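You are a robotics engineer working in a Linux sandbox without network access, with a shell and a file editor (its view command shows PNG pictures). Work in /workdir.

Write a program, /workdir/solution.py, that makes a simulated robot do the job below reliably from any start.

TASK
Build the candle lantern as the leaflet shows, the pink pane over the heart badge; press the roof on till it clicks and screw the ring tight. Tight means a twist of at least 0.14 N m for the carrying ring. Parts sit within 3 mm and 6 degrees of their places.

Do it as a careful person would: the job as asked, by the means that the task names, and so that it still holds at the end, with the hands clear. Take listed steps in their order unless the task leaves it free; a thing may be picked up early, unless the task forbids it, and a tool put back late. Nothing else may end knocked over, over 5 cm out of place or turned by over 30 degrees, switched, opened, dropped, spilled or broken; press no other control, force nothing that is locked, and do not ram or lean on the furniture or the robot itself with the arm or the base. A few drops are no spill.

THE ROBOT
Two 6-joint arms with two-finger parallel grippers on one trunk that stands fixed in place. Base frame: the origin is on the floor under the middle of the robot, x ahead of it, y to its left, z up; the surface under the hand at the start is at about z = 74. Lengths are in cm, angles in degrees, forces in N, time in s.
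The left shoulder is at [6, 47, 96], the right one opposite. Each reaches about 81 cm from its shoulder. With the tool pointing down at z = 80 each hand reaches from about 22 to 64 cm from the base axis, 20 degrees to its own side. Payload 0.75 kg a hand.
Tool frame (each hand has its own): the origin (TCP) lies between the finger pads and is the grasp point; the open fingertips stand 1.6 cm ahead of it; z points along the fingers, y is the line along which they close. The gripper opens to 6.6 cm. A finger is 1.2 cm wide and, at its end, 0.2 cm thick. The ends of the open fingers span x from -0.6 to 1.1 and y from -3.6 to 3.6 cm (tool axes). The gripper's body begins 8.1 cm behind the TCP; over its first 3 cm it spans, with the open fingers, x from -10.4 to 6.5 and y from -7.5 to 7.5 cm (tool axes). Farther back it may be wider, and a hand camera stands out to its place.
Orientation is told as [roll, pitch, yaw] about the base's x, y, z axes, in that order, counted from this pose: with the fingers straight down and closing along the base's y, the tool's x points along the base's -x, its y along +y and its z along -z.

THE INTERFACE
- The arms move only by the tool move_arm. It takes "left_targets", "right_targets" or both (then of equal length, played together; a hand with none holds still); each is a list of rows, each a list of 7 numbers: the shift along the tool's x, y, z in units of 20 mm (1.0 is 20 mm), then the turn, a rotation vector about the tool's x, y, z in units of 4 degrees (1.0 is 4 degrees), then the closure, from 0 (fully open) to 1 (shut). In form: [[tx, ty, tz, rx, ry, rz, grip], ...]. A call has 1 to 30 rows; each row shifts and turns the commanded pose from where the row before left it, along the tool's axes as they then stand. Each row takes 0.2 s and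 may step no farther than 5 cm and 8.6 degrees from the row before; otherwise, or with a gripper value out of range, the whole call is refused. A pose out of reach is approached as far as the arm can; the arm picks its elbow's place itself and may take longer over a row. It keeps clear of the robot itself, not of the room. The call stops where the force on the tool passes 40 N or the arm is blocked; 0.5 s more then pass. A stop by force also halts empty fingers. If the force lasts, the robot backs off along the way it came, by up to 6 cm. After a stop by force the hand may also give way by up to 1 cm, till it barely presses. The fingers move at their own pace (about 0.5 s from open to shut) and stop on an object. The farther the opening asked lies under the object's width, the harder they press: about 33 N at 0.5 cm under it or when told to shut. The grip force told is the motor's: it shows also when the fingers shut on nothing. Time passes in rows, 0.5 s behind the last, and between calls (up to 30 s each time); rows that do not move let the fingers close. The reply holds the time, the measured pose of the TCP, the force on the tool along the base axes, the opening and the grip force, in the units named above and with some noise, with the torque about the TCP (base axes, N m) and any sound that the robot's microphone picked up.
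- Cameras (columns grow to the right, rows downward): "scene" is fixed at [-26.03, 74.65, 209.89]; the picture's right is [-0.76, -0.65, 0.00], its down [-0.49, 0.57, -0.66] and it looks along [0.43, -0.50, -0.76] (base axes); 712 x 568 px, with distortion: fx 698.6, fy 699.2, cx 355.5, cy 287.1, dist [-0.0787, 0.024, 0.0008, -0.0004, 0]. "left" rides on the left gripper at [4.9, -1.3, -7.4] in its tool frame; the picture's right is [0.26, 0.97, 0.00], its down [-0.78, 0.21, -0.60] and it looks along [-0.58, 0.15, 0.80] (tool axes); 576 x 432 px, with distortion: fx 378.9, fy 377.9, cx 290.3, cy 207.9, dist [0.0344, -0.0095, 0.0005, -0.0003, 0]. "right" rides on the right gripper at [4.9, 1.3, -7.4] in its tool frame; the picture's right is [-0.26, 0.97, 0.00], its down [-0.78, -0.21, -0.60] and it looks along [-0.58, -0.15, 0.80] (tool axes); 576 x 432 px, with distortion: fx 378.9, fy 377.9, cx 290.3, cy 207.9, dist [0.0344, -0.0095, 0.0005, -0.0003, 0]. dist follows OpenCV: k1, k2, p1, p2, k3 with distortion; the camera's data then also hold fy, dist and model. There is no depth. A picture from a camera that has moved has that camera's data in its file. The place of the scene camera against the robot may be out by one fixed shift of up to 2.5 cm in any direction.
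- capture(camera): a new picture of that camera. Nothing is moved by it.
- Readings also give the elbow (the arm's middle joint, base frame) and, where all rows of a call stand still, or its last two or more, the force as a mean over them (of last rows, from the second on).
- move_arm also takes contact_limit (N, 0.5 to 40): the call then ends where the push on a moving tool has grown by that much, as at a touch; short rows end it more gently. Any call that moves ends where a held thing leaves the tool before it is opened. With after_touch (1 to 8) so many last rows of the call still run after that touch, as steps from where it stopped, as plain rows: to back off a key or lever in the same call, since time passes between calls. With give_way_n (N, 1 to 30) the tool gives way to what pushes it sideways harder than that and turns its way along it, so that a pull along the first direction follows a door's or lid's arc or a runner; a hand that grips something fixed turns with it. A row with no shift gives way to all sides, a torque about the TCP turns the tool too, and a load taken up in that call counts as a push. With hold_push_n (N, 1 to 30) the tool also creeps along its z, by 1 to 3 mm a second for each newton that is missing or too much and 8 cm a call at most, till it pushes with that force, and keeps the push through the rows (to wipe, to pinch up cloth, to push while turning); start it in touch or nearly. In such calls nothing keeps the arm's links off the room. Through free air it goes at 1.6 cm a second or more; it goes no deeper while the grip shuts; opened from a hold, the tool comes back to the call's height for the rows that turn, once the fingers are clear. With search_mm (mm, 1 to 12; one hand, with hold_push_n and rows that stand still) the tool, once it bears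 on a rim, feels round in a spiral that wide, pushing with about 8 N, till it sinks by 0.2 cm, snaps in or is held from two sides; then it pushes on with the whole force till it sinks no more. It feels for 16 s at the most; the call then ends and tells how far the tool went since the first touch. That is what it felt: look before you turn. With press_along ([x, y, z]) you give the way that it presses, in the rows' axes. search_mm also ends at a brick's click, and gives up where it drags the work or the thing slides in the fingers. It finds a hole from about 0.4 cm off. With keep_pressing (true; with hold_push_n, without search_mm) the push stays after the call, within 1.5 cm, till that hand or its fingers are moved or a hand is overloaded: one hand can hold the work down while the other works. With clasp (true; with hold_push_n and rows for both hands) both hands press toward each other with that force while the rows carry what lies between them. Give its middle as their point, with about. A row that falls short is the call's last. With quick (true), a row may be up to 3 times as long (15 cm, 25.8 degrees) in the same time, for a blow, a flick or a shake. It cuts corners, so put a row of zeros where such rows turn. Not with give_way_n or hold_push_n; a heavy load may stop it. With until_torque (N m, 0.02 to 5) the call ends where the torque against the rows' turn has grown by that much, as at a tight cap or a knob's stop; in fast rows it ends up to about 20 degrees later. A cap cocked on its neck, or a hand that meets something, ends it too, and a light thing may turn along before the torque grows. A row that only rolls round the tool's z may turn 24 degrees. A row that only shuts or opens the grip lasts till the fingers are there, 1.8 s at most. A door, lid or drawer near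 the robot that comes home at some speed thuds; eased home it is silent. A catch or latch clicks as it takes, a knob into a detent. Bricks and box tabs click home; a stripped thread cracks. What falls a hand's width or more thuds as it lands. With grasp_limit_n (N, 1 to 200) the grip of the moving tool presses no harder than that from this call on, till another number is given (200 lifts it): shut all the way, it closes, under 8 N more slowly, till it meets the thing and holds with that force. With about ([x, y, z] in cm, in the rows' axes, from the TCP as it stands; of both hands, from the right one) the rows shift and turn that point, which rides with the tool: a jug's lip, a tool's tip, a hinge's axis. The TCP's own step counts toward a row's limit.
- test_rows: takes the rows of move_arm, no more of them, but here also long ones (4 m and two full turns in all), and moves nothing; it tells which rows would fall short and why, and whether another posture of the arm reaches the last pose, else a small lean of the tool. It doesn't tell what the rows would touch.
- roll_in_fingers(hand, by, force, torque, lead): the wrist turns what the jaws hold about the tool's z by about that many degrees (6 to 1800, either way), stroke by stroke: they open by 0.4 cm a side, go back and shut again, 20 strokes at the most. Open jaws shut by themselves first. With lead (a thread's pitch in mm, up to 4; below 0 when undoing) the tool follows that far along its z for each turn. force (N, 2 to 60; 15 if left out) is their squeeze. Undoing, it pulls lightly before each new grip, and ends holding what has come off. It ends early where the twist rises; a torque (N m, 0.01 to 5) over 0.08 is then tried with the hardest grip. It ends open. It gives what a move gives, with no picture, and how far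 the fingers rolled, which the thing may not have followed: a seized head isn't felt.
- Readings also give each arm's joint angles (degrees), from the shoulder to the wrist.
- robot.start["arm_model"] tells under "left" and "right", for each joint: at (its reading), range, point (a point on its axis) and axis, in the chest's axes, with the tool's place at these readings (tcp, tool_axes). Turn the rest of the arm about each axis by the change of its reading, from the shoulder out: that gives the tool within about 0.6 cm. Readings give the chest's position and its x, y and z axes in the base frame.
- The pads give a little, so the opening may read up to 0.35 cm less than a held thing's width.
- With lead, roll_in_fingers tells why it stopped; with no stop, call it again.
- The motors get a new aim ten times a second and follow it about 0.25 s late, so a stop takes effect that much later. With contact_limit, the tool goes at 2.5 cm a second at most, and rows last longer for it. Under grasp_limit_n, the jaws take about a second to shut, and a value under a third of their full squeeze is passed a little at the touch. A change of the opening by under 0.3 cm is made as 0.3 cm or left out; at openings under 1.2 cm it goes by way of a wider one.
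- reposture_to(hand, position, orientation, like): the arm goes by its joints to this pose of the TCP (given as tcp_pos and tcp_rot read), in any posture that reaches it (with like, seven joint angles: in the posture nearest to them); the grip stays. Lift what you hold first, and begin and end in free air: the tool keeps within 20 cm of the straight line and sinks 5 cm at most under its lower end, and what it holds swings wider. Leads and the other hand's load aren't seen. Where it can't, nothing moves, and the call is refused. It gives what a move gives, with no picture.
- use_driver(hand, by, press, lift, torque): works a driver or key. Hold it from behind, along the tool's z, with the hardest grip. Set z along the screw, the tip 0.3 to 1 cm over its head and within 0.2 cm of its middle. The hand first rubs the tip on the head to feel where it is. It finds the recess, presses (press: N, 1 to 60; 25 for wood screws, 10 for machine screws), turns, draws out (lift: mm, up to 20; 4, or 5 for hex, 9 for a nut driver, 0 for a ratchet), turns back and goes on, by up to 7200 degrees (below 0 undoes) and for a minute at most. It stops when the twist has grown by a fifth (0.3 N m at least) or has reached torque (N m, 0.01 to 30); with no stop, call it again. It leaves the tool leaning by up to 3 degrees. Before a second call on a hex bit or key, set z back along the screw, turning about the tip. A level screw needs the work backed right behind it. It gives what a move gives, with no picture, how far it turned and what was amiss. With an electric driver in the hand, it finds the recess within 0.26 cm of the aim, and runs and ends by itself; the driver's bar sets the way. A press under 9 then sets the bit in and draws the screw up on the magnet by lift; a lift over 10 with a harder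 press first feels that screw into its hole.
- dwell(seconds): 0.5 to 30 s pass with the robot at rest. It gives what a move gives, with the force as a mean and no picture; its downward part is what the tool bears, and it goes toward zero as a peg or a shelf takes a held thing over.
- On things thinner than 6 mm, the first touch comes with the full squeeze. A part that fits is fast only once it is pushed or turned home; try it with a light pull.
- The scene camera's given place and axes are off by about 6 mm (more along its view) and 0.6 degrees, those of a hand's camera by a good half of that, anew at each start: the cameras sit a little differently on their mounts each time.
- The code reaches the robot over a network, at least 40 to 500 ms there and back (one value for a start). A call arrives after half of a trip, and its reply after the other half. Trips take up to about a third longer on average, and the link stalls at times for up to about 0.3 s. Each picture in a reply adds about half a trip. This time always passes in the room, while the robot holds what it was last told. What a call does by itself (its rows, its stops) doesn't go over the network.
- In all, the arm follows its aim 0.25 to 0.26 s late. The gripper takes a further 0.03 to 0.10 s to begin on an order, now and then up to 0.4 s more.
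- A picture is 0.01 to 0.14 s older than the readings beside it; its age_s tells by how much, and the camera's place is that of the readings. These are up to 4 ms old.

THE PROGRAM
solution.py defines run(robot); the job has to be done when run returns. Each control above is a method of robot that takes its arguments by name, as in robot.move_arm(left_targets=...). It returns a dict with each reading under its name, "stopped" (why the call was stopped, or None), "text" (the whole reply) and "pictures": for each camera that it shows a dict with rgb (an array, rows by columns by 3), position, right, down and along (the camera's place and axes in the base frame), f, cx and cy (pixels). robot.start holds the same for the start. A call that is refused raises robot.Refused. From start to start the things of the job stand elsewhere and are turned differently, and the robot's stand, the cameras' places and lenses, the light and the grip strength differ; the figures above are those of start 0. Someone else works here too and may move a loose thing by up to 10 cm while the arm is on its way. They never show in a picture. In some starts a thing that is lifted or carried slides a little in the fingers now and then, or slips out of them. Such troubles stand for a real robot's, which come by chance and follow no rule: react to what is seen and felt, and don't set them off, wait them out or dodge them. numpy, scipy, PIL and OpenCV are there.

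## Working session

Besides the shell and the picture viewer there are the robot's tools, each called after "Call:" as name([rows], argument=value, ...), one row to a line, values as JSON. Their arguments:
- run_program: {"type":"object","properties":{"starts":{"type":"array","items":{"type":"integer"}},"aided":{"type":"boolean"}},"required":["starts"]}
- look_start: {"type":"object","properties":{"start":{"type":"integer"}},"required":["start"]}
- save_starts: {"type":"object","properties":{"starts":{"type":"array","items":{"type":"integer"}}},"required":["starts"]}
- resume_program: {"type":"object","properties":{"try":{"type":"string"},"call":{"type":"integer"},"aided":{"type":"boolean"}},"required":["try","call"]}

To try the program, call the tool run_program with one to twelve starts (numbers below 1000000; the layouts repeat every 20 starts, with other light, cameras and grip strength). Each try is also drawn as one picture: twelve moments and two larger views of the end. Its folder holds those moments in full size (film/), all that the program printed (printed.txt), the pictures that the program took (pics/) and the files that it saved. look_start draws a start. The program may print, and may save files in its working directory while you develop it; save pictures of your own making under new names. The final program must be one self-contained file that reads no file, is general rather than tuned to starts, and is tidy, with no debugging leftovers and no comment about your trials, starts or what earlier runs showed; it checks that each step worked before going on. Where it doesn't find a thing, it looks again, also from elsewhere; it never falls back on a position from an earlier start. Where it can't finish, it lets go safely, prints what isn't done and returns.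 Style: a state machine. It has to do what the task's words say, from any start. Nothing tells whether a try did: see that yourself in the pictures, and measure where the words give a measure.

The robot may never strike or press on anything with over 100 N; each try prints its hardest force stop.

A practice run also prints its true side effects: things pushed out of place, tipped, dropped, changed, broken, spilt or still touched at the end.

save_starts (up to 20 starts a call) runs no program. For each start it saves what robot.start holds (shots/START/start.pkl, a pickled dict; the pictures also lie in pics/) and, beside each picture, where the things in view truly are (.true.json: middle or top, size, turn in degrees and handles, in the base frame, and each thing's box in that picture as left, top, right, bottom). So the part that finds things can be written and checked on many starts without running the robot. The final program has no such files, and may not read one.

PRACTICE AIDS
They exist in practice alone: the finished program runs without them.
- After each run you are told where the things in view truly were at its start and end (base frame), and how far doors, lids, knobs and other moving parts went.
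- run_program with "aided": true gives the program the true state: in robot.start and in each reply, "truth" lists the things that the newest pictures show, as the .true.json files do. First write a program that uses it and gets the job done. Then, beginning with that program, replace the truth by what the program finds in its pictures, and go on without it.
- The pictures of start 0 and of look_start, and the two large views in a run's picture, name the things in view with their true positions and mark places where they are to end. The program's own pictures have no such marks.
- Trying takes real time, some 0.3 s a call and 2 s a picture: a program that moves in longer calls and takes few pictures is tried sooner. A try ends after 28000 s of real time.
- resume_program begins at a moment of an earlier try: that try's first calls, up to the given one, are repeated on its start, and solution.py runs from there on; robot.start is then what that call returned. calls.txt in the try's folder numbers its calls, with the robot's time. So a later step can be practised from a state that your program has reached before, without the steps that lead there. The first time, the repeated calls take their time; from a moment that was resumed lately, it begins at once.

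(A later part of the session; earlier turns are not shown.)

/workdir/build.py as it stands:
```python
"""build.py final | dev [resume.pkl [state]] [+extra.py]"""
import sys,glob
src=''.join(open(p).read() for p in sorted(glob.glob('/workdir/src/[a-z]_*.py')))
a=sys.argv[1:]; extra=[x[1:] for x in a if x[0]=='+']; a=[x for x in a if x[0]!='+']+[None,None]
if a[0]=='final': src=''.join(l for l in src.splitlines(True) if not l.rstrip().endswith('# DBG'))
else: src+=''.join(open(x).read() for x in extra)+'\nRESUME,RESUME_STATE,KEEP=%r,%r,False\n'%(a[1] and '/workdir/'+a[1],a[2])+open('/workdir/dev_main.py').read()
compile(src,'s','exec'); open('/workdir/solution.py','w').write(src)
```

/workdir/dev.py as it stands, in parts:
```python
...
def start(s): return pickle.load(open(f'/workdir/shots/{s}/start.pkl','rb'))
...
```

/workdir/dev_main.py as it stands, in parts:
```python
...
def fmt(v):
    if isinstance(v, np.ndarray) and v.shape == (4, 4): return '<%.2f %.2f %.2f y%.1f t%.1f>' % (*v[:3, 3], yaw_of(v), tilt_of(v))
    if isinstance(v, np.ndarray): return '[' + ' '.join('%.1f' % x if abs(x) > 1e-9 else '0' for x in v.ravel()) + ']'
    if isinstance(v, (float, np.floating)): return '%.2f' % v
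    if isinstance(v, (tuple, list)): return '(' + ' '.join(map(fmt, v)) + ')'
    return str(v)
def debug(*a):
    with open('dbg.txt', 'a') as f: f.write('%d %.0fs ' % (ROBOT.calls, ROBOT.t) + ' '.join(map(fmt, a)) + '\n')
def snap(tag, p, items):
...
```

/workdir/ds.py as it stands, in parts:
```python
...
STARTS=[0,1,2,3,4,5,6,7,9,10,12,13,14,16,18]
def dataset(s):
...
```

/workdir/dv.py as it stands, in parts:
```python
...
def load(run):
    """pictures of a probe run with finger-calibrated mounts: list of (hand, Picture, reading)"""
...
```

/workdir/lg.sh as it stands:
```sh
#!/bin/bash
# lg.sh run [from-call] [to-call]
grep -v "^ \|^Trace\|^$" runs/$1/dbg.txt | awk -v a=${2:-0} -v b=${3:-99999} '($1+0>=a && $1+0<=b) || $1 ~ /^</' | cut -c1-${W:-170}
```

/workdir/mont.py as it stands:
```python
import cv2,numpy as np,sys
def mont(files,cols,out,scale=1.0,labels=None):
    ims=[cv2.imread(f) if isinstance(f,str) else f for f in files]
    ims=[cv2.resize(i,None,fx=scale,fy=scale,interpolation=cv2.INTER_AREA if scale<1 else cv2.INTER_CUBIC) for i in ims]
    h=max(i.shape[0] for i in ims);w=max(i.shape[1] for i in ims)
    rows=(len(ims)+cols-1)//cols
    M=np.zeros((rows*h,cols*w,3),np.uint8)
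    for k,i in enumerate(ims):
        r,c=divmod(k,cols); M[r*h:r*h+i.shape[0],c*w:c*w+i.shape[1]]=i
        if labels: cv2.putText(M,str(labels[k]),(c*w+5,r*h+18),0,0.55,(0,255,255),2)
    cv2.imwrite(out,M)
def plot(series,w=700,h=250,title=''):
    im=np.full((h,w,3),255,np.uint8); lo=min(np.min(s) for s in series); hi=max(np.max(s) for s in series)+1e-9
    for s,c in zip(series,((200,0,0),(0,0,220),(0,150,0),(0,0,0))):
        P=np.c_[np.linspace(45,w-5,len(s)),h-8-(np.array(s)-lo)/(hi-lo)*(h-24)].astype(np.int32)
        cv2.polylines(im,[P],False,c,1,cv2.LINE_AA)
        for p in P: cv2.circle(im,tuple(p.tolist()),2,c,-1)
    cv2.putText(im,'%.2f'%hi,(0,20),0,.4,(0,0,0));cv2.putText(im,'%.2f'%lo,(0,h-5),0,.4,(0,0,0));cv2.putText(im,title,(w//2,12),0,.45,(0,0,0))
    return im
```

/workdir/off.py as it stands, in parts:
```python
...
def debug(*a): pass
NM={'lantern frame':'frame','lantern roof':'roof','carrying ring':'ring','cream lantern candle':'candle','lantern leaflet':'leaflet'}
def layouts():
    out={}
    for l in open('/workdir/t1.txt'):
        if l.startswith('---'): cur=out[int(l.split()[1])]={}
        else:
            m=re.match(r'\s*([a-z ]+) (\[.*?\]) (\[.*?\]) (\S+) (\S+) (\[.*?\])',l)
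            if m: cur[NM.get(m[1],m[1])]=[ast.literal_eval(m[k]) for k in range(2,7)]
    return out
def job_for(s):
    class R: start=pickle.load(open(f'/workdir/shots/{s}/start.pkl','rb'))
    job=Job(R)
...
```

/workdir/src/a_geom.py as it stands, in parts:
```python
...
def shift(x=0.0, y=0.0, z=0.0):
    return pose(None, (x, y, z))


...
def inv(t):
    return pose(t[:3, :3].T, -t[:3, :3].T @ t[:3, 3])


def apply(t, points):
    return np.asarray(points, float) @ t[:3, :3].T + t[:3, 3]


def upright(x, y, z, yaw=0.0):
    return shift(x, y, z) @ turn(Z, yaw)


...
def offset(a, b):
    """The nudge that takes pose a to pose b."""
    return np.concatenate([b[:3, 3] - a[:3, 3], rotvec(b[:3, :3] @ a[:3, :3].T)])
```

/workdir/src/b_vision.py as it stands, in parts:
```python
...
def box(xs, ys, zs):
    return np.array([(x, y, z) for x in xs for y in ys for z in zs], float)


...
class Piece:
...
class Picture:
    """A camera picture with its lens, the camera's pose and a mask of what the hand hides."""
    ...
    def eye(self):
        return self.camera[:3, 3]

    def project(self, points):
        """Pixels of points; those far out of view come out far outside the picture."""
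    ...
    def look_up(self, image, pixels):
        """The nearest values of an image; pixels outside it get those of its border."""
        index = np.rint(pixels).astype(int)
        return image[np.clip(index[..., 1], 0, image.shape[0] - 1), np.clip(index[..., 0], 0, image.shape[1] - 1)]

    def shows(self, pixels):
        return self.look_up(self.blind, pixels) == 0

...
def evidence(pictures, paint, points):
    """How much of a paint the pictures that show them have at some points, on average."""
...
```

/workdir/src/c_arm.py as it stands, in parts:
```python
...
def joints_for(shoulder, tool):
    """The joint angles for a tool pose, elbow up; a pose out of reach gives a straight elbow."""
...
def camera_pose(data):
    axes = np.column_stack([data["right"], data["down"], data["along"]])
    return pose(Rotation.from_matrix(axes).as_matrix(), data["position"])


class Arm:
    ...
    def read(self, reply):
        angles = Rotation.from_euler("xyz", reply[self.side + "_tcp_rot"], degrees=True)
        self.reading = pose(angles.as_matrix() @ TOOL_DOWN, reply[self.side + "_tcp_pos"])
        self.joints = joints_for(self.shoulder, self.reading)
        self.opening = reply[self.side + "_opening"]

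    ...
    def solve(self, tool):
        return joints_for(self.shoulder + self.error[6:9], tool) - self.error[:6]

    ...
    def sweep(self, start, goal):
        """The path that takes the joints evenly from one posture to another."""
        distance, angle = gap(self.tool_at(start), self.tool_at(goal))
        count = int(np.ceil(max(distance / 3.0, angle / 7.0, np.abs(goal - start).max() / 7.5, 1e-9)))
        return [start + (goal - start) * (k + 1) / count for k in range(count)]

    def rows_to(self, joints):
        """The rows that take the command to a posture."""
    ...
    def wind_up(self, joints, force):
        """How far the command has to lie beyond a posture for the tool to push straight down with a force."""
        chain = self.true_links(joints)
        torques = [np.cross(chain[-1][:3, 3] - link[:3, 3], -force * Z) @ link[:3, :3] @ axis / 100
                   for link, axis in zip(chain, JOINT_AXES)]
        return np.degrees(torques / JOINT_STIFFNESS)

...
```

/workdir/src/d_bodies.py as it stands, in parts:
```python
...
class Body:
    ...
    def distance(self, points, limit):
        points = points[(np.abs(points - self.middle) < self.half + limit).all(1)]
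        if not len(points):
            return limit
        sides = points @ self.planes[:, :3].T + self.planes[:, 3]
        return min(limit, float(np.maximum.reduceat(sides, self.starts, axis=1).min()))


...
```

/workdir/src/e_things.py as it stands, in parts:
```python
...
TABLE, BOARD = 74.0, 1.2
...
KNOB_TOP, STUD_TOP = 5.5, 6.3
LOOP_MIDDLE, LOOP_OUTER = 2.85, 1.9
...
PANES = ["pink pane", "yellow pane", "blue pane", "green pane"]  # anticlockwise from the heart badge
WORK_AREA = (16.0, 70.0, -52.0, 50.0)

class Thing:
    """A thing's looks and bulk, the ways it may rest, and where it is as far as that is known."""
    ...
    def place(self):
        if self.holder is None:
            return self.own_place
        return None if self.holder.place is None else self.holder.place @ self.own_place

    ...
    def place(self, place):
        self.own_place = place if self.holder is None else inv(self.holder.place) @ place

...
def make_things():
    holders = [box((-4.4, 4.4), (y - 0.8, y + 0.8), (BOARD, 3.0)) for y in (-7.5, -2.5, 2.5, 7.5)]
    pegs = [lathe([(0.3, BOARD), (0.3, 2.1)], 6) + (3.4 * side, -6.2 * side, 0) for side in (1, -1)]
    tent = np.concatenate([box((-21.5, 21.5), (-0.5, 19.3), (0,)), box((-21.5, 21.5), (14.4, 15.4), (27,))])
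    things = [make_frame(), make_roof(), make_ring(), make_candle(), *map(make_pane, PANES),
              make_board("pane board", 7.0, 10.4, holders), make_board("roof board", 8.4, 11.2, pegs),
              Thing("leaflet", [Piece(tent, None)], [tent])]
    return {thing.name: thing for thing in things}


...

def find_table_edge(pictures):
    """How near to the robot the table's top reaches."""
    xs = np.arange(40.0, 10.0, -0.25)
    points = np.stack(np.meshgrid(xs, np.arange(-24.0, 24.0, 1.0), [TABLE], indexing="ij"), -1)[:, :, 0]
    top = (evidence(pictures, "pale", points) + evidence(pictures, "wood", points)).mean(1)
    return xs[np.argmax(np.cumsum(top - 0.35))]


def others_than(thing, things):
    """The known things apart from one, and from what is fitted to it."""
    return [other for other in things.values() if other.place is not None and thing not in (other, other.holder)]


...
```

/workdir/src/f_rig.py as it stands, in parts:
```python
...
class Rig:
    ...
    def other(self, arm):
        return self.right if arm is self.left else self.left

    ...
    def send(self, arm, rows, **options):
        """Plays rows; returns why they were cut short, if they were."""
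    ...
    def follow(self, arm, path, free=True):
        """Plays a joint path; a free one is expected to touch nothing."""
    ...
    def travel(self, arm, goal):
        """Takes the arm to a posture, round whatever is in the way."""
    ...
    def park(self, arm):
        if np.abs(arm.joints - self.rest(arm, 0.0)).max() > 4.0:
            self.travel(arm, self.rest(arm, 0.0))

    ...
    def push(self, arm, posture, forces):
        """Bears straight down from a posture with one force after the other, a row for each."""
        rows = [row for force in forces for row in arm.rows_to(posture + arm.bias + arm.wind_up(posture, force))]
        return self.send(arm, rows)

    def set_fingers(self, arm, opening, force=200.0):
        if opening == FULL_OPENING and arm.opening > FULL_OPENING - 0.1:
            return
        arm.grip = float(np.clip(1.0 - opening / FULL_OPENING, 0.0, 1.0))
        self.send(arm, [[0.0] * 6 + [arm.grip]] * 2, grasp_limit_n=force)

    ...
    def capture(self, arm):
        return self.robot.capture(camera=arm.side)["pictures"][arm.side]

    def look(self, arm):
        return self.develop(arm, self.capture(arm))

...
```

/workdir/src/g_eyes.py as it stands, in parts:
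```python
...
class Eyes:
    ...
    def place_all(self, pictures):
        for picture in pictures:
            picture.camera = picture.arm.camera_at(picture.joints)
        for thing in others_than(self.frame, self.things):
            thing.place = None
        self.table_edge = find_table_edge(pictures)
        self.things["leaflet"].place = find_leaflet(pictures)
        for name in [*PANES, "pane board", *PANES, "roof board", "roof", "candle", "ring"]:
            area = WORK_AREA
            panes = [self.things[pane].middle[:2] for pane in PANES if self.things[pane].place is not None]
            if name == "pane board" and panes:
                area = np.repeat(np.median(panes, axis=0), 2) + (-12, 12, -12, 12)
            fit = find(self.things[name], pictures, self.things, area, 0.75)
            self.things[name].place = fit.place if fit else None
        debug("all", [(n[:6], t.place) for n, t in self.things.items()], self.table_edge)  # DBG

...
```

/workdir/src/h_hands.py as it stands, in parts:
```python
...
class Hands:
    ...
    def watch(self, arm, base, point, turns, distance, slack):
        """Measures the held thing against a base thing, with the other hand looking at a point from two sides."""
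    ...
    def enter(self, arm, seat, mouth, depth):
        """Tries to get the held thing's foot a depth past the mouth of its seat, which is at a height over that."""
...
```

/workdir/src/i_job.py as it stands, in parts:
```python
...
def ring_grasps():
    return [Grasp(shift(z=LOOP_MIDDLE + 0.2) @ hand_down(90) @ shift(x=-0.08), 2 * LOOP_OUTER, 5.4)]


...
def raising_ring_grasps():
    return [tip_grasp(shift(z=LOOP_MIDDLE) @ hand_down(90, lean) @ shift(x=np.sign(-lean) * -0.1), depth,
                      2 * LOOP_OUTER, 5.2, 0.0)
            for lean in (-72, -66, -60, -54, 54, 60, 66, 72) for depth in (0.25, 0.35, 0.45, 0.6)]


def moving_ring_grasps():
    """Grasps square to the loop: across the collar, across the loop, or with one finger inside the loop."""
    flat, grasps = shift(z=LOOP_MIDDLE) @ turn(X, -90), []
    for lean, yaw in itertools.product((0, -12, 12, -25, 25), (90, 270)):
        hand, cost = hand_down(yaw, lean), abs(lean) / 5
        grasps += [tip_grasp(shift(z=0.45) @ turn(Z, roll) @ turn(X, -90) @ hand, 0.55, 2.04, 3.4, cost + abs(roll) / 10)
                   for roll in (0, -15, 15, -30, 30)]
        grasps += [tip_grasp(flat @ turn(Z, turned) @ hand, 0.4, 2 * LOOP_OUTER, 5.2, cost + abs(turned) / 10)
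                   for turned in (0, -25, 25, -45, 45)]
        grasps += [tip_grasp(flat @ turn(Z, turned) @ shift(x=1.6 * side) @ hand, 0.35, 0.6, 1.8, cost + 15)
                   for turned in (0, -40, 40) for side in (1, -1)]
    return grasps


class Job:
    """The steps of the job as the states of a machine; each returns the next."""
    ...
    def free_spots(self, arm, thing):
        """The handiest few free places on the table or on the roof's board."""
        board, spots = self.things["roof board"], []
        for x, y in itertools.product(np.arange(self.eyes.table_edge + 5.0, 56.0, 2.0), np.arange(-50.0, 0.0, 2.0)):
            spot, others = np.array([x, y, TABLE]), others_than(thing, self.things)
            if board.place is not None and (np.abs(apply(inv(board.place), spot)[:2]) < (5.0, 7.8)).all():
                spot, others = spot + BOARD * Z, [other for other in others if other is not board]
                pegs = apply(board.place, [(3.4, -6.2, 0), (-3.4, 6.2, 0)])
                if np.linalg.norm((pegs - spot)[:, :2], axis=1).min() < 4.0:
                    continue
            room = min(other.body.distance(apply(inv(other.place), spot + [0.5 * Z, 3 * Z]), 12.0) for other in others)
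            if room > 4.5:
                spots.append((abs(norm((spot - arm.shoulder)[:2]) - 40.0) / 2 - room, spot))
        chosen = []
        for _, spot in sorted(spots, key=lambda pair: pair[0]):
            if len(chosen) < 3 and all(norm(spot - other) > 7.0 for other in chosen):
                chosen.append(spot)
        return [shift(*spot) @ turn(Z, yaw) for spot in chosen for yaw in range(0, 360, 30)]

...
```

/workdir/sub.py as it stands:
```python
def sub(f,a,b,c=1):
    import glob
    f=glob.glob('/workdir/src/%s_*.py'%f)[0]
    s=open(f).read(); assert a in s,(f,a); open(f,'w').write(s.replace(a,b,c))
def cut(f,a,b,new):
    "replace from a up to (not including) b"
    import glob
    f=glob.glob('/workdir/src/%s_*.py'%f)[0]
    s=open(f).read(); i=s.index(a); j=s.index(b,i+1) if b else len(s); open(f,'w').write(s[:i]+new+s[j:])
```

```bash
cd /workdir && ./lg.sh 017_start0 | head -50
```

```text
260 0s == STATE fetch_part
267 570s inspect ring 2 (0.72 201 <40.74 -14.04 76.47 y161.3 t106.1>)
267 570s chosen ring -6.89 <45.00 -39.05 75.85 y90.0 t138.0> <44.63 -49.35 77.45 y120.0 t130.0> 3.80
267 570s chosen ring -3.17 <45.73 -39.27 75.50 y-60.0 t144.0> <45.00 -38.41 77.89 y90.0 t124.0> 3.80
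267 570s chosen ring 1.54 <46.19 -38.69 75.59 y-30.0 t150.0> <45.00 -38.50 77.79 y90.0 t118.0> 3.80
267 570s chosen ring 5.75 <46.37 -38.00 75.59 y0.0 t150.0> <45.00 -38.50 77.79 y90.0 t118.0> 3.80
267 570s chosen ring 5.34 <46.19 -37.31 75.59 y30.0 t150.0> <45.00 -38.50 77.79 y90.0 t118.0> 3.80
267 570s chosen ring 0.78 <45.69 -36.81 75.59 y60.0 t150.0> <45.00 -38.50 77.79 y90.0 t118.0> 3.80
267 570s chosen ring -3.93 <45.00 -36.53 75.50 y90.0 t144.0> <45.00 -38.41 77.89 y90.0 t124.0> 3.80
267 570s chosen ring -6.99 <44.48 -37.09 75.85 y-60.0 t138.0> <44.63 -49.35 77.45 y120.0 t130.0> 3.80
267 570s chosen ring -4.66 <44.09 -37.48 75.85 y-30.0 t138.0> <44.63 -49.35 77.45 y120.0 t130.0> 3.80
267 570s chosen ring -6.26 <44.48 -38.91 75.85 y60.0 t138.0> <44.63 -49.35 77.45 y120.0 t130.0> 3.80
267 570s chosen ring -3.05 <41.09 -13.54 77.43 y127.9 t169.6> <45.00 -36.29 76.22 y-90.0 t167.0> 2.04
270 577s last look ring (0.64 109 [0.6 0.7 -0.4 -0.2 0.2 0.7])
276 587s closed 1.89 2.04 [-0.3 1.4 -1.8 0.3 -0.0 0.1]
282 602s == STATE fetch_part
287 612s inspect ring 2 (0.62 220 <44.84 -35.55 75.10 y-4.5 t101.3>)
287 612s chosen ring -6.89 <45.00 -39.05 75.85 y90.0 t138.0> <44.63 -49.35 77.45 y120.0 t130.0> 3.80
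287 612s chosen ring -3.17 <45.73 -39.27 75.50 y-60.0 t144.0> <45.00 -38.41 77.89 y90.0 t124.0> 3.80
287 612s chosen ring 1.54 <46.19 -38.69 75.59 y-30.0 t150.0> <45.00 -38.50 77.79 y90.0 t118.0> 3.80
287 612s chosen ring 5.75 <46.37 -38.00 75.59 y0.0 t150.0> <45.00 -38.50 77.79 y90.0 t118.0> 3.80
287 612s chosen ring 5.34 <46.19 -37.31 75.59 y30.0 t150.0> <45.00 -38.50 77.79 y90.0 t118.0> 3.80
287 612s chosen ring 0.78 <45.69 -36.81 75.59 y60.0 t150.0> <45.00 -38.50 77.79 y90.0 t118.0> 3.80
287 612s chosen ring -3.93 <45.00 -36.53 75.50 y90.0 t144.0> <45.00 -38.41 77.89 y90.0 t124.0> 3.80
287 612s chosen ring -6.99 <44.48 -37.09 75.85 y-60.0 t138.0> <44.63 -49.35 77.45 y120.0 t130.0> 3.80
287 612s chosen ring -4.66 <44.09 -37.48 75.85 y-30.0 t138.0> <44.63 -49.35 77.45 y120.0 t130.0> 3.80
287 612s chosen ring -6.26 <44.48 -38.91 75.85 y60.0 t138.0> <44.63 -49.35 77.45 y120.0 t130.0> 3.80
287 612s chosen ring -8.25 <44.95 -35.86 76.10 y141.8 t167.5> <44.04 -36.33 76.22 y120.0 t168.0> 2.04
290 619s last look ring (0.68 108 [0.5 0.2 -0.0 0.1 0.1 0.1])
295 627s closed 1.83 2.04 [-0.2 0.6 -0.7 0.1 0.1 -0.2]
301 639s == STATE fetch_part
306 650s inspect ring 2 (0.70 237 <44.24 -36.10 75.26 y29.6 t104.5>)
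306 650s chosen ring -0.76 <45.91 -38.89 75.88 y123.2 t141.5> <39.00 -22.87 78.58 y-90.0 t124.0> 3.80
309 656s last look ring (0.43 101 [-0.3 1.4 0.2 -0.5 0.3 -1.2])
314 664s closed 3.42 3.80 [0.1 -0.5 -1.1 -0.2 0.0 0.1]
321 684s == STATE fetch_part
327 695s inspect ring 2 (0.55 121 <38.82 -21.79 75.13 y11.4 t1.0>)
327 695s chosen ring 0.42 <38.86 -21.74 78.18 y-157.4 t179.0> <28.92 -0.84 93.60 y0.0 t180.0> 3.80
330 700s last look ring (0.65 105 [0.6 1.7 -0.1 0.2 0.1 -0.5])
334 706s closed 3.25 3.80 [0.7 0.2 -0.7 -0.2 0.2 -0.2]
336 710s SETBACK the fingers missed the ring
336 710s == STATE recover
337 713s == STATE check_frame
340 718s sight left (244 0.69) 0.61 True
342 722s sight left (245 0.81) 3.11 True
344 728s sight left (205 0.64) 2.43 True
347 736s sight right (273 0.82) 0.87 True
349 740s sight right (240 0.77) 1.33 True
351 746s sight right (207 0.67) 1.15 True
352 750s == STATE fetch_part
```

```bash
cd /workdir && ./lg.sh 017_start0 352 | grep -E "closed|last look|inspect" | head -12; grep -m3 "carrying ring" t1.txt; grep -v -E "^---|lantern|pane|ring|roof" t1.txt | cut -c1-75 | sort | awk '{k=$1" "$2" "$3; c[k]++; if(c[k]<=4) print}' | head -40
```

```text
356 758s inspect ring 2 (0.60 137 <38.98 -21.78 75.13 y11.0 t1.0>)
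359 762s last look ring (0.65 108 [0.0 1.3 -0.1 0.5 0.0 -0.4])
363 769s closed 3.26 3.80 [-0.1 0.3 -0.2 0.1 0.0 -0.0]
385 821s inspect ring 2 (0.59 131 <39.06 -21.70 75.10 y11.0 t1.1>)
388 825s last look ring (0.72 121 [0.2 1.4 -0.1 0.0 -0.1 -0.2])
393 832s closed 3.23 3.80 [-0.6 -0.3 -0.5 -0.0 0.2 0.0]
415 884s inspect ring 2 (0.63 143 <38.97 -21.68 75.08 y9.2 t2.0>)
418 888s last look ring (0.77 125 [0.0 1.7 -0.1 0.4 0.1 0.2])
421 894s closed 3.21 3.80 [0.1 0.2 -1.6 -0.1 -0.0 0.1]
443 946s inspect ring 2 (0.58 133 <39.14 -21.63 75.07 y9.5 t1.2>)
446 954s last look ring (0.74 124 [-1.1 -0.9 -0.1 -0.8 -0.0 0.7])
449 959s closed 3.28 3.80 [0.2 1.1 1.1 0.3 -0.0 0.0]
   carrying ring [41.0, -12.3, 75.9] [3.8, 2.0, 4.7] 157.0 102 [74.4, 77.4] {}
   carrying ring [35.2, -32.5, 75.0] [3.8, 2.0, 4.7] -126.0 92 [73.2, 76.7] {}
   carrying ring [29.2, -28.5, 75.9] [3.8, 2.0, 4.7] -82.0 102 [74.4, 77.4] {}
arm_model : {'left': {'at': [49.44, 2.64, 0.0, 80.88, 0.05, 97.66, 49.23], 
chest axes : [[1.0, 0.0, 0.0], [0.0, 1.0, 0.0], [0.0, 0.0, 1.0]]
chest axes: [[1.0, 0.0, 0.0], [0.0, 1.0, 0.0], [0.0, 0.0, 1.0]]
chest position : [-0.01, -0.02, 96.01]
chest position: [-0.01, -0.02, 96.01]
left {'position': array([ 25.07,  17.73, 116.51]), 'right': array([-0.2533,
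left_contact_force : [-0.3, -0.6, 0.0]
left_contact_force: [-0.3, -0.6, 0.0]
left_elbow : [10.81, 41.39, 125.7]
left_elbow: [10.81, 41.39, 125.7]
left_finger_force : 0.0
left_finger_force: 0.0
left_joint angles : [49.4, 2.6, 0.0, 80.9, 0.0, 97.7, 49.2]
left_joint angles: [49.4, 2.6, 0.0, 80.9, 0.0, 97.7, 49.2]
left_opening : 6.59
left_opening: 6.59
left_tcp_pos : [29.87, 19.09, 109.1]
left_tcp_pos: [29.87, 19.09, 109.1]
left_tcp_rot : [0.9, 0.8, -0.2]
left_tcp_rot: [0.9, 0.8, -0.2]
left_torque : [0.0, 0.0, 0.01]
left_torque: [0.0, 0.0, 0.01]
right {'position': array([ 28.58,  -9.65, 107.16]), 'right': array([ 0.2508
right_contact_force : [-0.5, 0.5, 1.3]
right_contact_force: [-0.5, 0.5, 1.3]
right_elbow : [15.49, -34.6, 122.31]
right_elbow: [15.49, -34.6, 122.31]
right_finger_force : 0.1
right_finger_force: 0.1
right_joint angles : [52.6, 19.6, 0.0, 75.2, 0.1, 86.5, 52.2]
right_joint angles: [52.6, 19.6, 0.0, 75.2, 0.1, 86.5, 52.2]
right_opening : 6.59
right_opening: 6.59
right_tcp_pos : [33.43, -11.17, 99.82]
right_tcp_pos: [33.43, -11.17, 99.82]
right_tcp_rot : [-0.9, 0.8, 0.3]
right_tcp_rot: [-0.9, 0.8, 0.3]
right_torque : [0.04, 0.0, 0.03]
right_torque: [0.04, 0.0, 0.03]
scene {'position': array([-26.03,  74.65, 209.89]), 'right': array([-0.7574
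```

View /workdir/runs/017_start0/film.png

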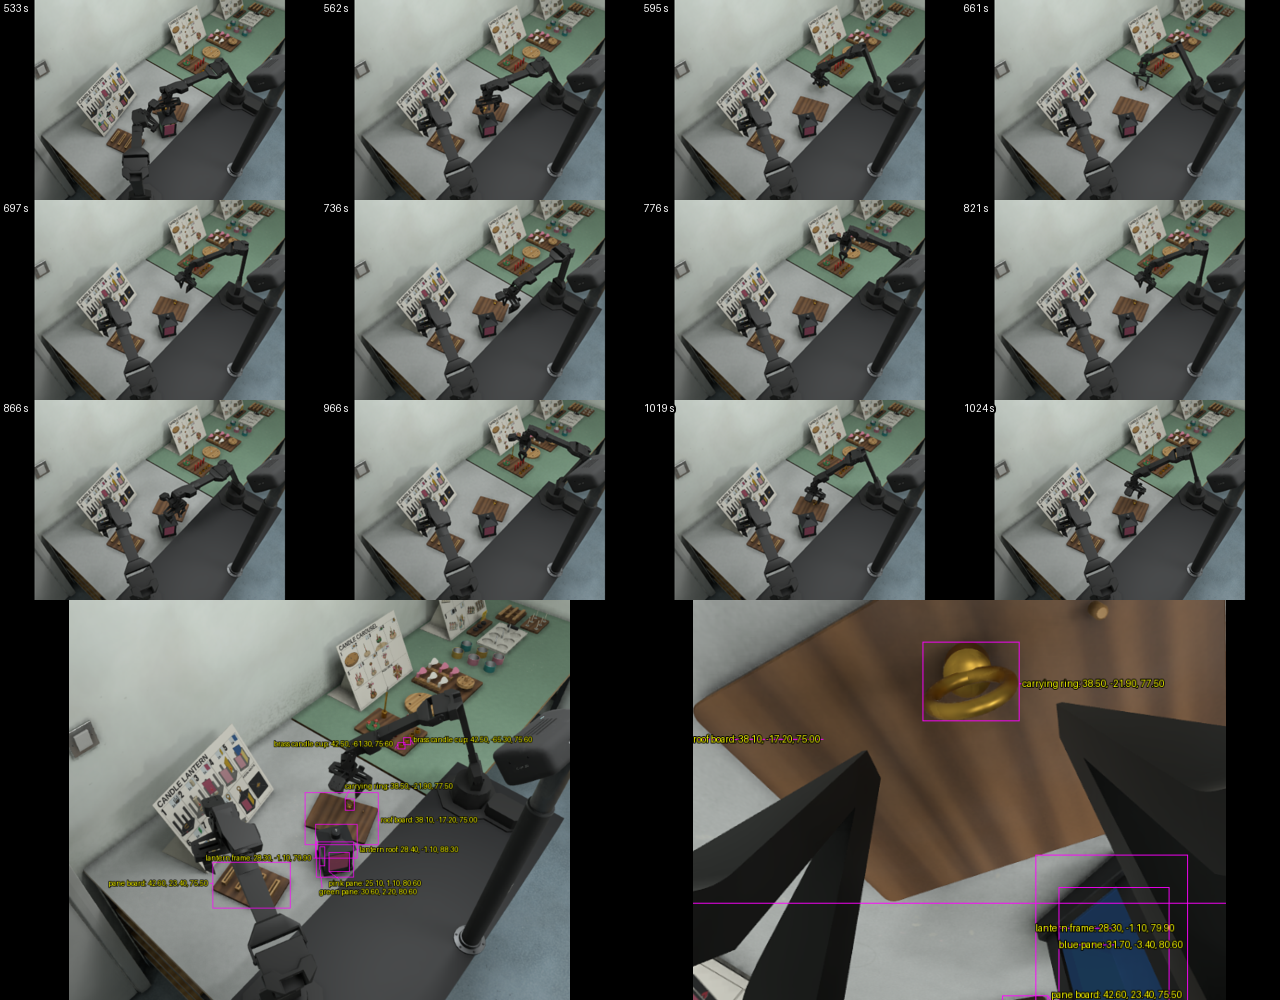

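```bash
cd /workdir && python - <<'E'
from off import *
ims=[]
for s in (1,2,3,4,8,9,12,18):
    st=pickle.load(open(f'shots/{s}/start.pkl','rb')); d=st['pictures']['scene']; p=Picture(d,camera_pose(d),[1,1,1]); im=d['rgb'][...,::-1].copy()
    for y,c in ((-44,(0,255,0)),(-54,(0,0,255)),(52,(0,0,255))):
        for u in p.project(np.array([(x,y,74.) for x in range(20,75,2)])): cv2.circle(im,tuple(int(v) for v in u),1,c,-1)
    cv2.putText(im,str(s),(5,25),0,1,(0,0,255),2); ims.append(cv2.resize(im[:480,40:680],(448,336),interpolation=cv2.INTER_AREA))
cv2.imwrite('v/a.png',np.vstack([np.hstack(ims[:4]),np.hstack(ims[4:])]))
E
```

```text
(no output)
```

View /workdir/v/a.png

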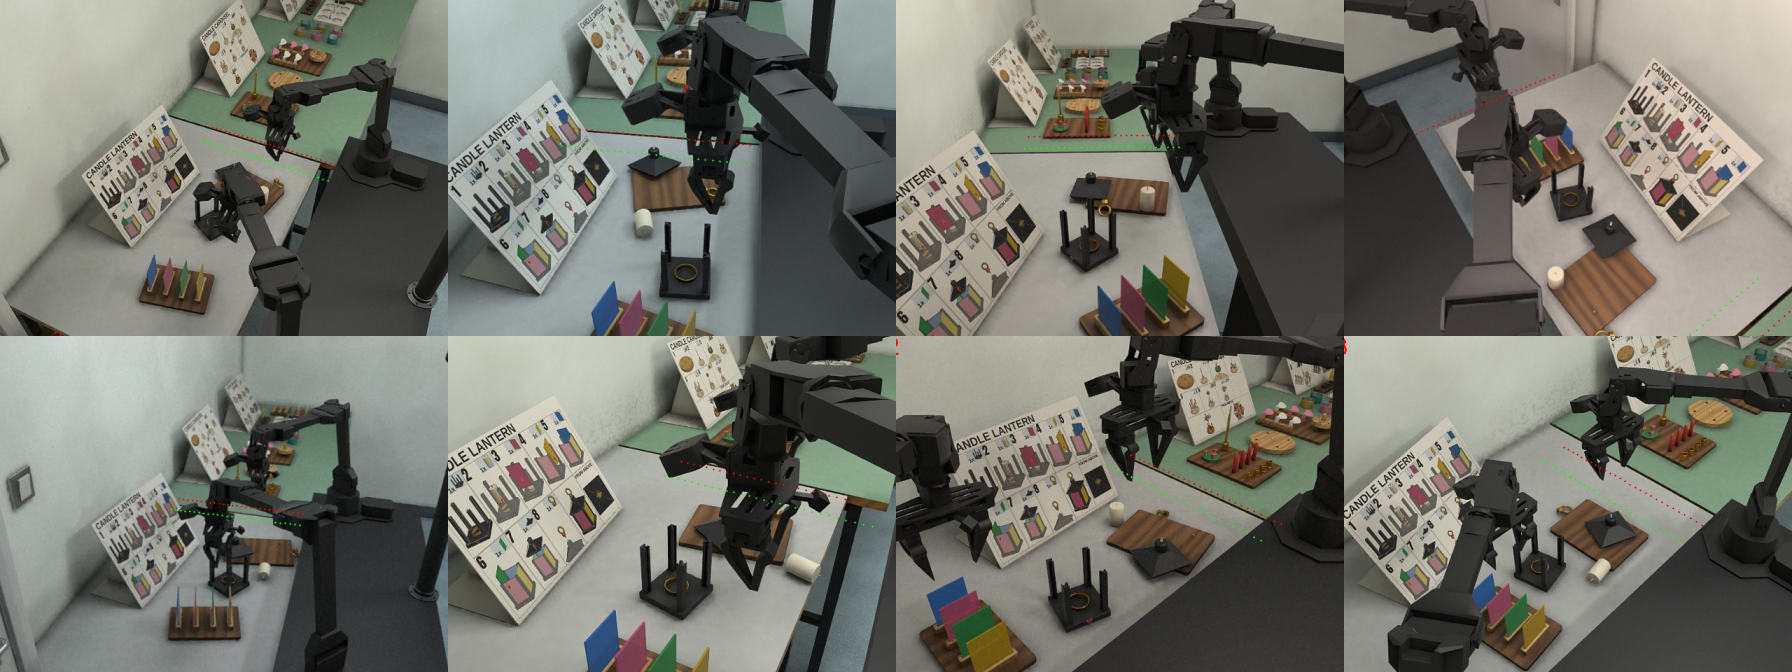

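```bash
cd /workdir && python - <<'E'
from sub import *
sub('e','''              Thing("leaflet", [Piece(tent, None)], [tent])]''','''              Thing("leaflet", [Piece(tent, None)], [tent]),
              Thing("next table", [], [box((0, 70), (-40, -3), (0, 20))])]''')
cut('e','def find_table_edge','def others_than','''def find_table_corner(pictures):
    """The near right corner of the table's top."""
    xs, ys = np.arange(50.0, 10.0, -0.25), np.arange(24.0, -66.0, -1.0)
    points = np.stack(np.meshgrid(xs, ys, [TABLE], indexing="ij"), -1)[:, :, 0]
    pale = evidence(pictures, "pale", points)
    top = (pale + evidence(pictures, "wood", points))[:, ys > -24].mean(1)
    near = np.argmax(np.cumsum(top - 0.35))
    return shift(xs[near], ys[np.argmax(np.cumsum(np.percentile(pale[:near], 70, axis=0) - 0.35))], TABLE)


''')
sub('e','WORK_AREA = (16.0, 70.0, -52.0, 50.0)','WORK_AREA = (16.0, 70.0, -56.0, 50.0)')
sub('g','self.table_edge = find_table_edge(pictures)','''self.things["next table"].place = find_table_corner(pictures)
        self.table_edge = self.things["next table"].place[0, 3]''')
sub('i','2 * LOOP_OUTER, 5.4)]','3.4, 5.4)]')
sub('i','2 * LOOP_OUTER, 5.2, 0.0)','3.55, 5.2, 0.0)')
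sub('i','0.4, 2 * LOOP_OUTER, 5.2,','0.4, 3.55, 5.2,')
sub('i','''            room = min(other.body.distance(apply(inv(other.place), spot + [0.5 * Z, 3 * Z]), 12.0) for other in others)
            if room > 4.5:''','''            room = min(other.body.distance(apply(inv(other.place), spot + [0.5 * Z, 3 * Z]), 12.0) for other in others)
            if room > 4.5 and y > self.things["next table"].place[1, 3] + 6.0:''')
E
cat ds.py; cat > p3.py <<'E'
from ds import *
for s in range(20):
    try: r=dataset(s)
    except Exception as e: continue
    job,pics=r[0],r[1]
    L=layouts()[s]
    print(s,fmt(find_table_corner(pics)), 'leaflet',L.get('leaflet',[0])[0], 'board', L['roof board'][0] if 'roof board' in L else None, min(v[0][1] for v in L.values()))
E
```

```text
import glob,pickle,time
from mont import mont
for f in sorted(glob.glob('/workdir/src/[a-z]_*.py')): exec(compile(open(f).read(),f,'exec'))
np.set_printoptions(precision=2,suppress=True,linewidth=170)
import dv
draw,crop,fit_dims=dv.draw,dv.crop,dv.fit_dims
STARTS=[0,1,2,3,4,5,6,7,9,10,12,13,14,16,18]
def dataset(s):
    st,keep,truth,state,cov,mounts=pickle.load(open(glob.glob(f'/workdir/runs/00[89]_start{s}/log.pkl')[0],'rb'))
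    class R: start=st
    rig=Rig(R,{}); rig.left.error,rig.right.error=state[:12],state[12:24]; rig.left.mount,rig.right.mount=mounts
    for a in rig.arms: a.greys=[table_grey(k[2]['rgb']) for k in keep if k[1]==a.side][:4]
    out=[]
    for tag,side,d,op,oj,tr in keep:
        a=getattr(rig,side); rig.other(a).joints=oj; p=rig.develop(a,d); p.tag=tag; p.truth={t['name']:t for t in tr}; out.append(p)
    t=truth['lantern frame']; W=upright(*state[24:26],74,t['yaw']+wrap(state[26]-t['yaw'],90))@inv(upright(*t['centre'][:2],74,t['yaw']))
    return rig,out,truth,W
```

```bash
cd /workdir && timeout 500 python p3.py 2>&1 | tail -3; cat > p3.py <<'E'
from ds import *
ims=[]
for s in STARTS:
    rig,pics,truth,W=dataset(s)
    C=find_table_corner(pics)
    print(s,C[:2,3], min(t['centre'][1] for n,t in truth.items() if n in('carrying ring','lantern roof','cream lantern candle')))
    xs,ys=np.arange(70,10,-.5),np.arange(-20,-75,-.5)
    P=np.stack(np.meshgrid(xs,ys,[74.],indexing='ij'),-1)[:,:,0]; acc=0; n=1e-3
    for p in pics:
        if p.arm.side=='right':
            u=p.project(P); m=p.shows(u)[...,None]; acc=acc+p.look_up(p.raw,u)*m.astype(float); n=n+m
    im=np.ascontiguousarray((acc/n).astype(np.uint8)[...,::-1]); cv2.circle(im,(int((-20-C[1,3])*2),int((70-C[0,3])*2)),3,(0,0,255),-1); cv2.putText(im,str(s),(2,12),0,.4,(0,0,255)); ims.append(im)
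ims.append(ims[0]*0)
cv2.imwrite('v/a.png',cv2.resize(np.vstack([np.hstack(ims[:8]),np.hstack(ims[8:])]),None,fx=1.6,fy=1.6))
E
python p3.py | tr '\n' ';'
```

```text
    L=layouts()[s]
      ^^^^^^^
NameError: name 'layouts' is not defined
0 [ 20.25 -46.  ] -27.0;1 [ 24.25 -51.  ] -32.5;2 [ 18.25 -56.  ] -39.0;3 [ 24.5 -45. ] -18.7;4 [ 25. -50.] -34.0;5 [ 24.5 -50. ] -30.2;6 [ 24.5 -46. ] -33.4;7 [ 24.5 -51. ] -34.0;9 [ 29.5 -56. ] -36.8;10 [ 24.75 -61.  ] -42.2;12 [ 18. -55.] -38.4;13 [ 20. -45.] -29.1;14 [ 19.5 -46. ] -27.5;16 [ 24.75 -51.  ] -31.7;18 [ 19.75 -61.  ] -34.2;
```

View /workdir/v/a.png

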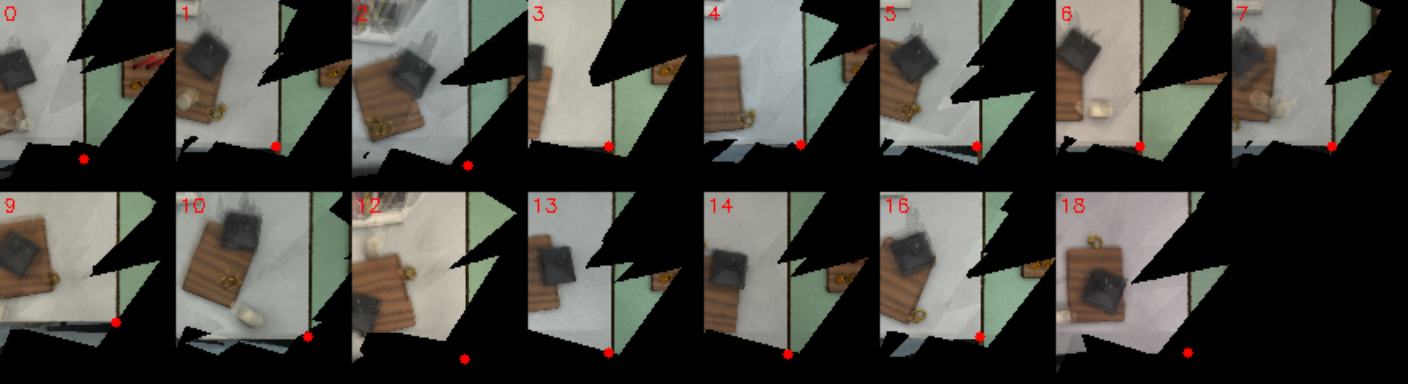

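```bash
cd /workdir && python - <<'E'
from sub import *
sub('e','box((0, 70), (-40, -3), (0, 20))','box((0, 70), (-40, -7), (0, 20))')
E
cat > x1.py <<'E'
def _rep(self, tag, arm, seat):
    r = self.rig.reply
    debug(tag, offset(seat, arm.load.place)[:3] * 10, 'q5', arm.joints[5], 'lag', joints_for(arm.shoulder, arm.command)[5] - arm.joints[5], 'F', np.array(r['right_contact_force']), 'Tz %.2f' % r['right_torque'][2], arm.opening, r['stopped'])
def fit_ring(self):
    arm, hands, rig = self.right, self.hands, self.rig
    ring, roof = arm.load, self.things['roof']
    seats = [roof.place @ upright(0, 0, KNOB_TOP, yaw) for yaw in range(0, 360, 10)]
    seat = min(seats, key=lambda s: abs(arm.solve(s @ inv(arm.hold))[5] + 100))
    rig.travel(arm, arm.solve(shift(z=1.8) @ seat @ inv(arm.hold)))
    hands.watch(arm, roof, seat[:3, 3], (-35, 25), 22, (0.4, 0.3, 0.4, 5.0, 5.0, 5.0))
    debug('hold', arm.hold)
    self.seat = seat
    return self.screw_ring
def screw_ring(self):
    arm, hands, rig, seat = self.right, self.hands, self.rig, self.seat
    debug('in', hands.enter(arm, seat, 0.8, 0.6)); _rep(self, 'in', arm, seat)
    q = arm.joints
    rig.push(arm, q, [1, 2, 3, 4, 4]); _rep(self, 'push', arm, seat)
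    snap('on', rig.look(self.left), [(arm.load, arm.load.place), (self.things['roof'], self.things['roof'].place)])
    rig.park(self.left)
    for k in range(12):
        rows = []
        for j in range(5):
            q = q + np.eye(6)[5] * 4; rows += arm.rows_to(q + arm.bias + arm.wind_up(q, 4))
        st = rig.send(arm, rows, until_torque=0.12); _rep(self, 'turn', arm, seat)
        if st: break
    return self.stop
def stop(self): return None
Job.fit_ring, Job.screw_ring, Job.stop = fit_ring, screw_ring, stop
E
python build.py dev runs/017_start0/state_321.pkl +x1.py
```

```text
(no output)
```

Call:
resume_program(try="017_start0", call=321)

```text
start 0: the program ran to its end; ended at 757 s after 41 calls; force stops 0; side effects: lantern ring is still touched; picture: runs/018_start0/film.png
truly, at the start (base frame, cm): lantern frame middle [36.9, 5.3, 79.9], turned -138.0 degrees; cream lantern candle middle [30.0, -27.0, 78.1], turned -127.0 degrees; pink pane middle [45.1, 24.0, 80.3], turned -76.0 degrees; yellow pane middle [35.4, 21.6, 80.3], turned -76.0 degrees; blue pane middle [50.0, 25.2, 80.3], turned -76.0 degrees; green pane middle [40.3, 22.8, 80.3], turned -76.0 degrees; lantern roof middle [47.1, -24.9, 78.1], turned -158.0 degrees; carrying ring middle [41.0, -12.3, 75.9], turned 157.0 degrees; roof board middle [38.1, -17.2, 75.0], turned -71.0 degrees; pane board middle [42.7, 23.4, 75.5], turned -76.0 degrees
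truly, at the end (base frame, cm): lantern frame middle [28.2, -1.6, 80.0], turned -133.0 degrees; pink pane middle [25.4, 1.0, 80.7], turned -133.0 degrees; green pane middle [31.1, 1.3, 80.6], turned -43.0 degrees; lantern roof middle [28.4, -1.5, 88.4], turned -133.0 degrees; carrying ring middle [28.5, -1.4, 93.3], turned 14.0 degrees; roof board middle [38.1, -17.2, 75.0], turned -71.0 degrees; pane board middle [42.6, 23.4, 75.5], turned -76.0 degrees; lantern leaflet middle [70.6, 11.3, 87.3], turned -77.0 degrees
calls 362 t 757
```

```bash
cd /workdir && W=200 ./lg.sh 018_start0 | head -50; ls runs/018_start0/*.jpg
```

```text
321 0s == STATE fetch_part
327 695s inspect ring 2 (0.56 143 <38.86 -21.79 75.24 y11.6 t0.9>)
327 695s chosen ring 0.40 <38.89 -21.73 78.29 y-149.2 t179.1> <28.92 -0.84 93.60 y0.0 t180.0> 3.40
330 700s last look ring (0.59 110 [0.4 1.6 -0.1 0.7 0.1 -0.7])
333 704s closed 3.29 3.40 [1.0 0.2 -0.7 -0.1 0.1 -0.0]
334 706s == STATE fit_ring
344 726s gauge left 142 0.85 [-2.6 1.1 0.6 -0.1 -0.3 0.5] (43 0.96 [2.2 0.7 -0.3 -1.6 -3.8 -0.3])
344 726s gauge left 128 0.78 [-1.2 2.9 0.4 -0.3 0.1 0.3] None
344 726s gauge right 119 0.82 [-0.6 0.6 0.5 0.0 0.0 0.3] (122 0.51 [0.0 3.1 -4.2 0.6 -0.9 -1.0])
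344 726s gauged [1.4 1.9 -1.7 0.9 -0.2 -0.5] [0.6 0.6 0.6 0.9 0.6 1.0]
344 726s hold <0.16 -0.22 3.16 y69.4 t179.0>
344 726s == STATE screw_ring
346 729s hover [-0.5 -0.1 1.0]
347 731s sunk [-0.0 0.2 -5.5]
347 731s in True
347 731s in [-0.1 0.0 2.5] q5 -102.25 lag -0.16 F [-0.9 -0.8 -3.7] Tz -0.04 3.28 None
348 733s push [-0.0 -0.2 2.4] q5 -102.28 lag -0.16 F [0.3 3.2 1.0] Tz -0.04 3.28 None
351 739s turn [-0.0 -1.1 2.3] q5 -82.46 lag 0.02 F [4.1 7.2 2.9] Tz 0.11 3.28 None
352 740s turn [0.4 -2.0 2.4] q5 -62.76 lag 0.32 F [-2.0 -3.8 -1.9] Tz 0.08 3.26 None
353 742s turn [0.5 -3.1 2.5] q5 -42.64 lag 0.19 F [-1.1 -2.5 -1.1] Tz 0.09 3.26 None
354 744s turn [1.9 -5.8 1.8] q5 -22.90 lag 0.45 F [-0.9 -1.5 -0.5] Tz 0.07 3.26 None
355 745s turn [2.3 -8.0 1.6] q5 -2.74 lag 0.30 F [3.8 3.7 4.6] Tz 0.08 3.26 None
356 747s turn [1.6 -8.6 1.7] q5 17.23 lag 0.33 F [0.6 -1.6 1.8] Tz 0.09 3.26 None
357 748s turn [0.8 -9.0 1.9] q5 37.59 lag -0.04 F [-0.4 -3.1 1.0] Tz 0.07 3.25 None
358 750s turn [-0.6 -9.2 1.8] q5 57.25 lag 0.30 F [-1.8 -4.5 0.2] Tz 0.08 3.25 None
359 752s turn [0.0 -8.6 1.9] q5 77.32 lag 0.23 F [3.2 2.0 6.1] Tz 0.13 3.25 None
360 753s turn [-0.6 -8.0 1.8] q5 97.32 lag 0.24 F [0.1 -4.3 2.3] Tz 0.12 3.25 None
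361 755s turn [-1.0 -7.1 1.8] q5 117.36 lag 0.20 F [-0.4 -5.0 0.9] Tz 0.11 3.23 None
362 757s turn [-1.1 -6.3 1.8] q5 137.38 lag 0.17 F [-1.7 -4.4 -0.3] Tz 0.09 3.23 None
362 757s == STATE stop
runs/018_start0/s330a_take.jpg
runs/018_start0/s344a_gauge.jpg
runs/018_start0/s344b_gauge.jpg
runs/018_start0/s344c_gauge.jpg
runs/018_start0/s349a_on.jpg
```

```bash
cd /workdir && python - <<'E'
s=open('x1.py').read()
i=s.index('def screw_ring'); j=s.index('def stop')
s=s[:i]+'''def screw_ring(self):
    arm, hands, rig, seat = self.right, self.hands, self.rig, self.seat
    debug('in', hands.enter(arm, seat, 0.8, 0.6)); _rep(self, 'in', arm, seat)
    rig.park(self.left)
    F, E5, total = 12, np.eye(6)[5], 0
    home = arm.tool
    for stroke in range(8):
        q = arm.joints
        rig.push(arm, q, np.linspace(0, F, 5)); _rep(self, 'push', arm, home)
        for k in range(6):
            rows = []
            for j in range(10):
                q = q + E5 * 3; rows += arm.rows_to(q + arm.bias + arm.wind_up(q, F))
            st = rig.send(arm, rows, until_torque=0.12); total += 30; _rep(self, 'turn %d' % total, arm, home)
            if st:
                debug(rig.reply['text'][:300].replace('\\n', ' // '))
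                self.home = home
                return self.tighten
        rig.push(arm, arm.joints, np.linspace(F, 0, 4)); _rep(self, 'off', arm, home)
        rig.set_fingers(arm, 5.4); _rep(self, 'open', arm, home)
        rig.follow(arm, arm.sweep(arm.joints, arm.joints - 180 * E5))
        rig.set_fingers(arm, 0.0); _rep(self, 'shut', arm, home)
    return self.stop
def tighten(self):
    arm, rig, E5 = self.right, self.rig, np.eye(6)[5]
    q = arm.joints
    rig.push(arm, q, np.linspace(8, 12, 3)); _rep(self, 'push', arm, self.home)
    for k in range(16):
        q = q + E5 * 1.5
        rig.push(arm, q, [12, 12]); _rep(self, 'step', arm, self.home)
        if abs(rig.reply['right_torque'][2]) > 0.42: break
    return self.stop
Job.tighten = tighten
'''+s[j:]
s=s.replace("offset(seat, arm.load.place)[:3] * 10, 'q5'","offset(seat, arm.tool)[:3] * 10, 'q5'")
open('x1.py','w').write(s)
E
python build.py dev runs/018_start0/state_344.pkl +x1.py
```

```text
(no output)
```

Call:
resume_program(try="018_start0", call=344)

```text
start 0: the program ran to its end; ended at 932 s after 89 calls; force stops 0; side effects: lantern roof is still touched; lantern ring is still touched; picture: runs/019_start0/film.png
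truly, at the start (base frame, cm): lantern frame middle [36.9, 5.3, 79.9], turned -138.0 degrees; cream lantern candle middle [30.0, -27.0, 78.1], turned -127.0 degrees; pink pane middle [45.1, 24.0, 80.3], turned -76.0 degrees; yellow pane middle [35.4, 21.6, 80.3], turned -76.0 degrees; blue pane middle [50.0, 25.2, 80.3], turned -76.0 degrees; green pane middle [40.3, 22.8, 80.3], turned -76.0 degrees; lantern roof middle [47.1, -24.9, 78.1], turned -158.0 degrees; carrying ring middle [41.0, -12.3, 75.9], turned 157.0 degrees; roof board middle [38.1, -17.2, 75.0], turned -71.0 degrees; pane board middle [42.7, 23.4, 75.5], turned -76.0 degrees
truly, at the end (base frame, cm): lantern frame middle [29.4, -1.2, 80.0], turned -137.0 degrees; pink pane middle [26.7, 1.6, 80.7], turned -137.0 degrees; lantern roof middle [29.3, -1.5, 88.4], turned -137.0 degrees; carrying ring middle [29.2, -1.6, 93.1], turned -137.0 degrees; roof board middle [38.1, -17.2, 75.0], turned -71.0 degrees; pane board middle [42.6, 23.4, 75.5], turned -76.0 degrees; lantern leaflet middle [70.6, 11.3, 87.3], turned -77.0 degrees
calls 433 t 932
```

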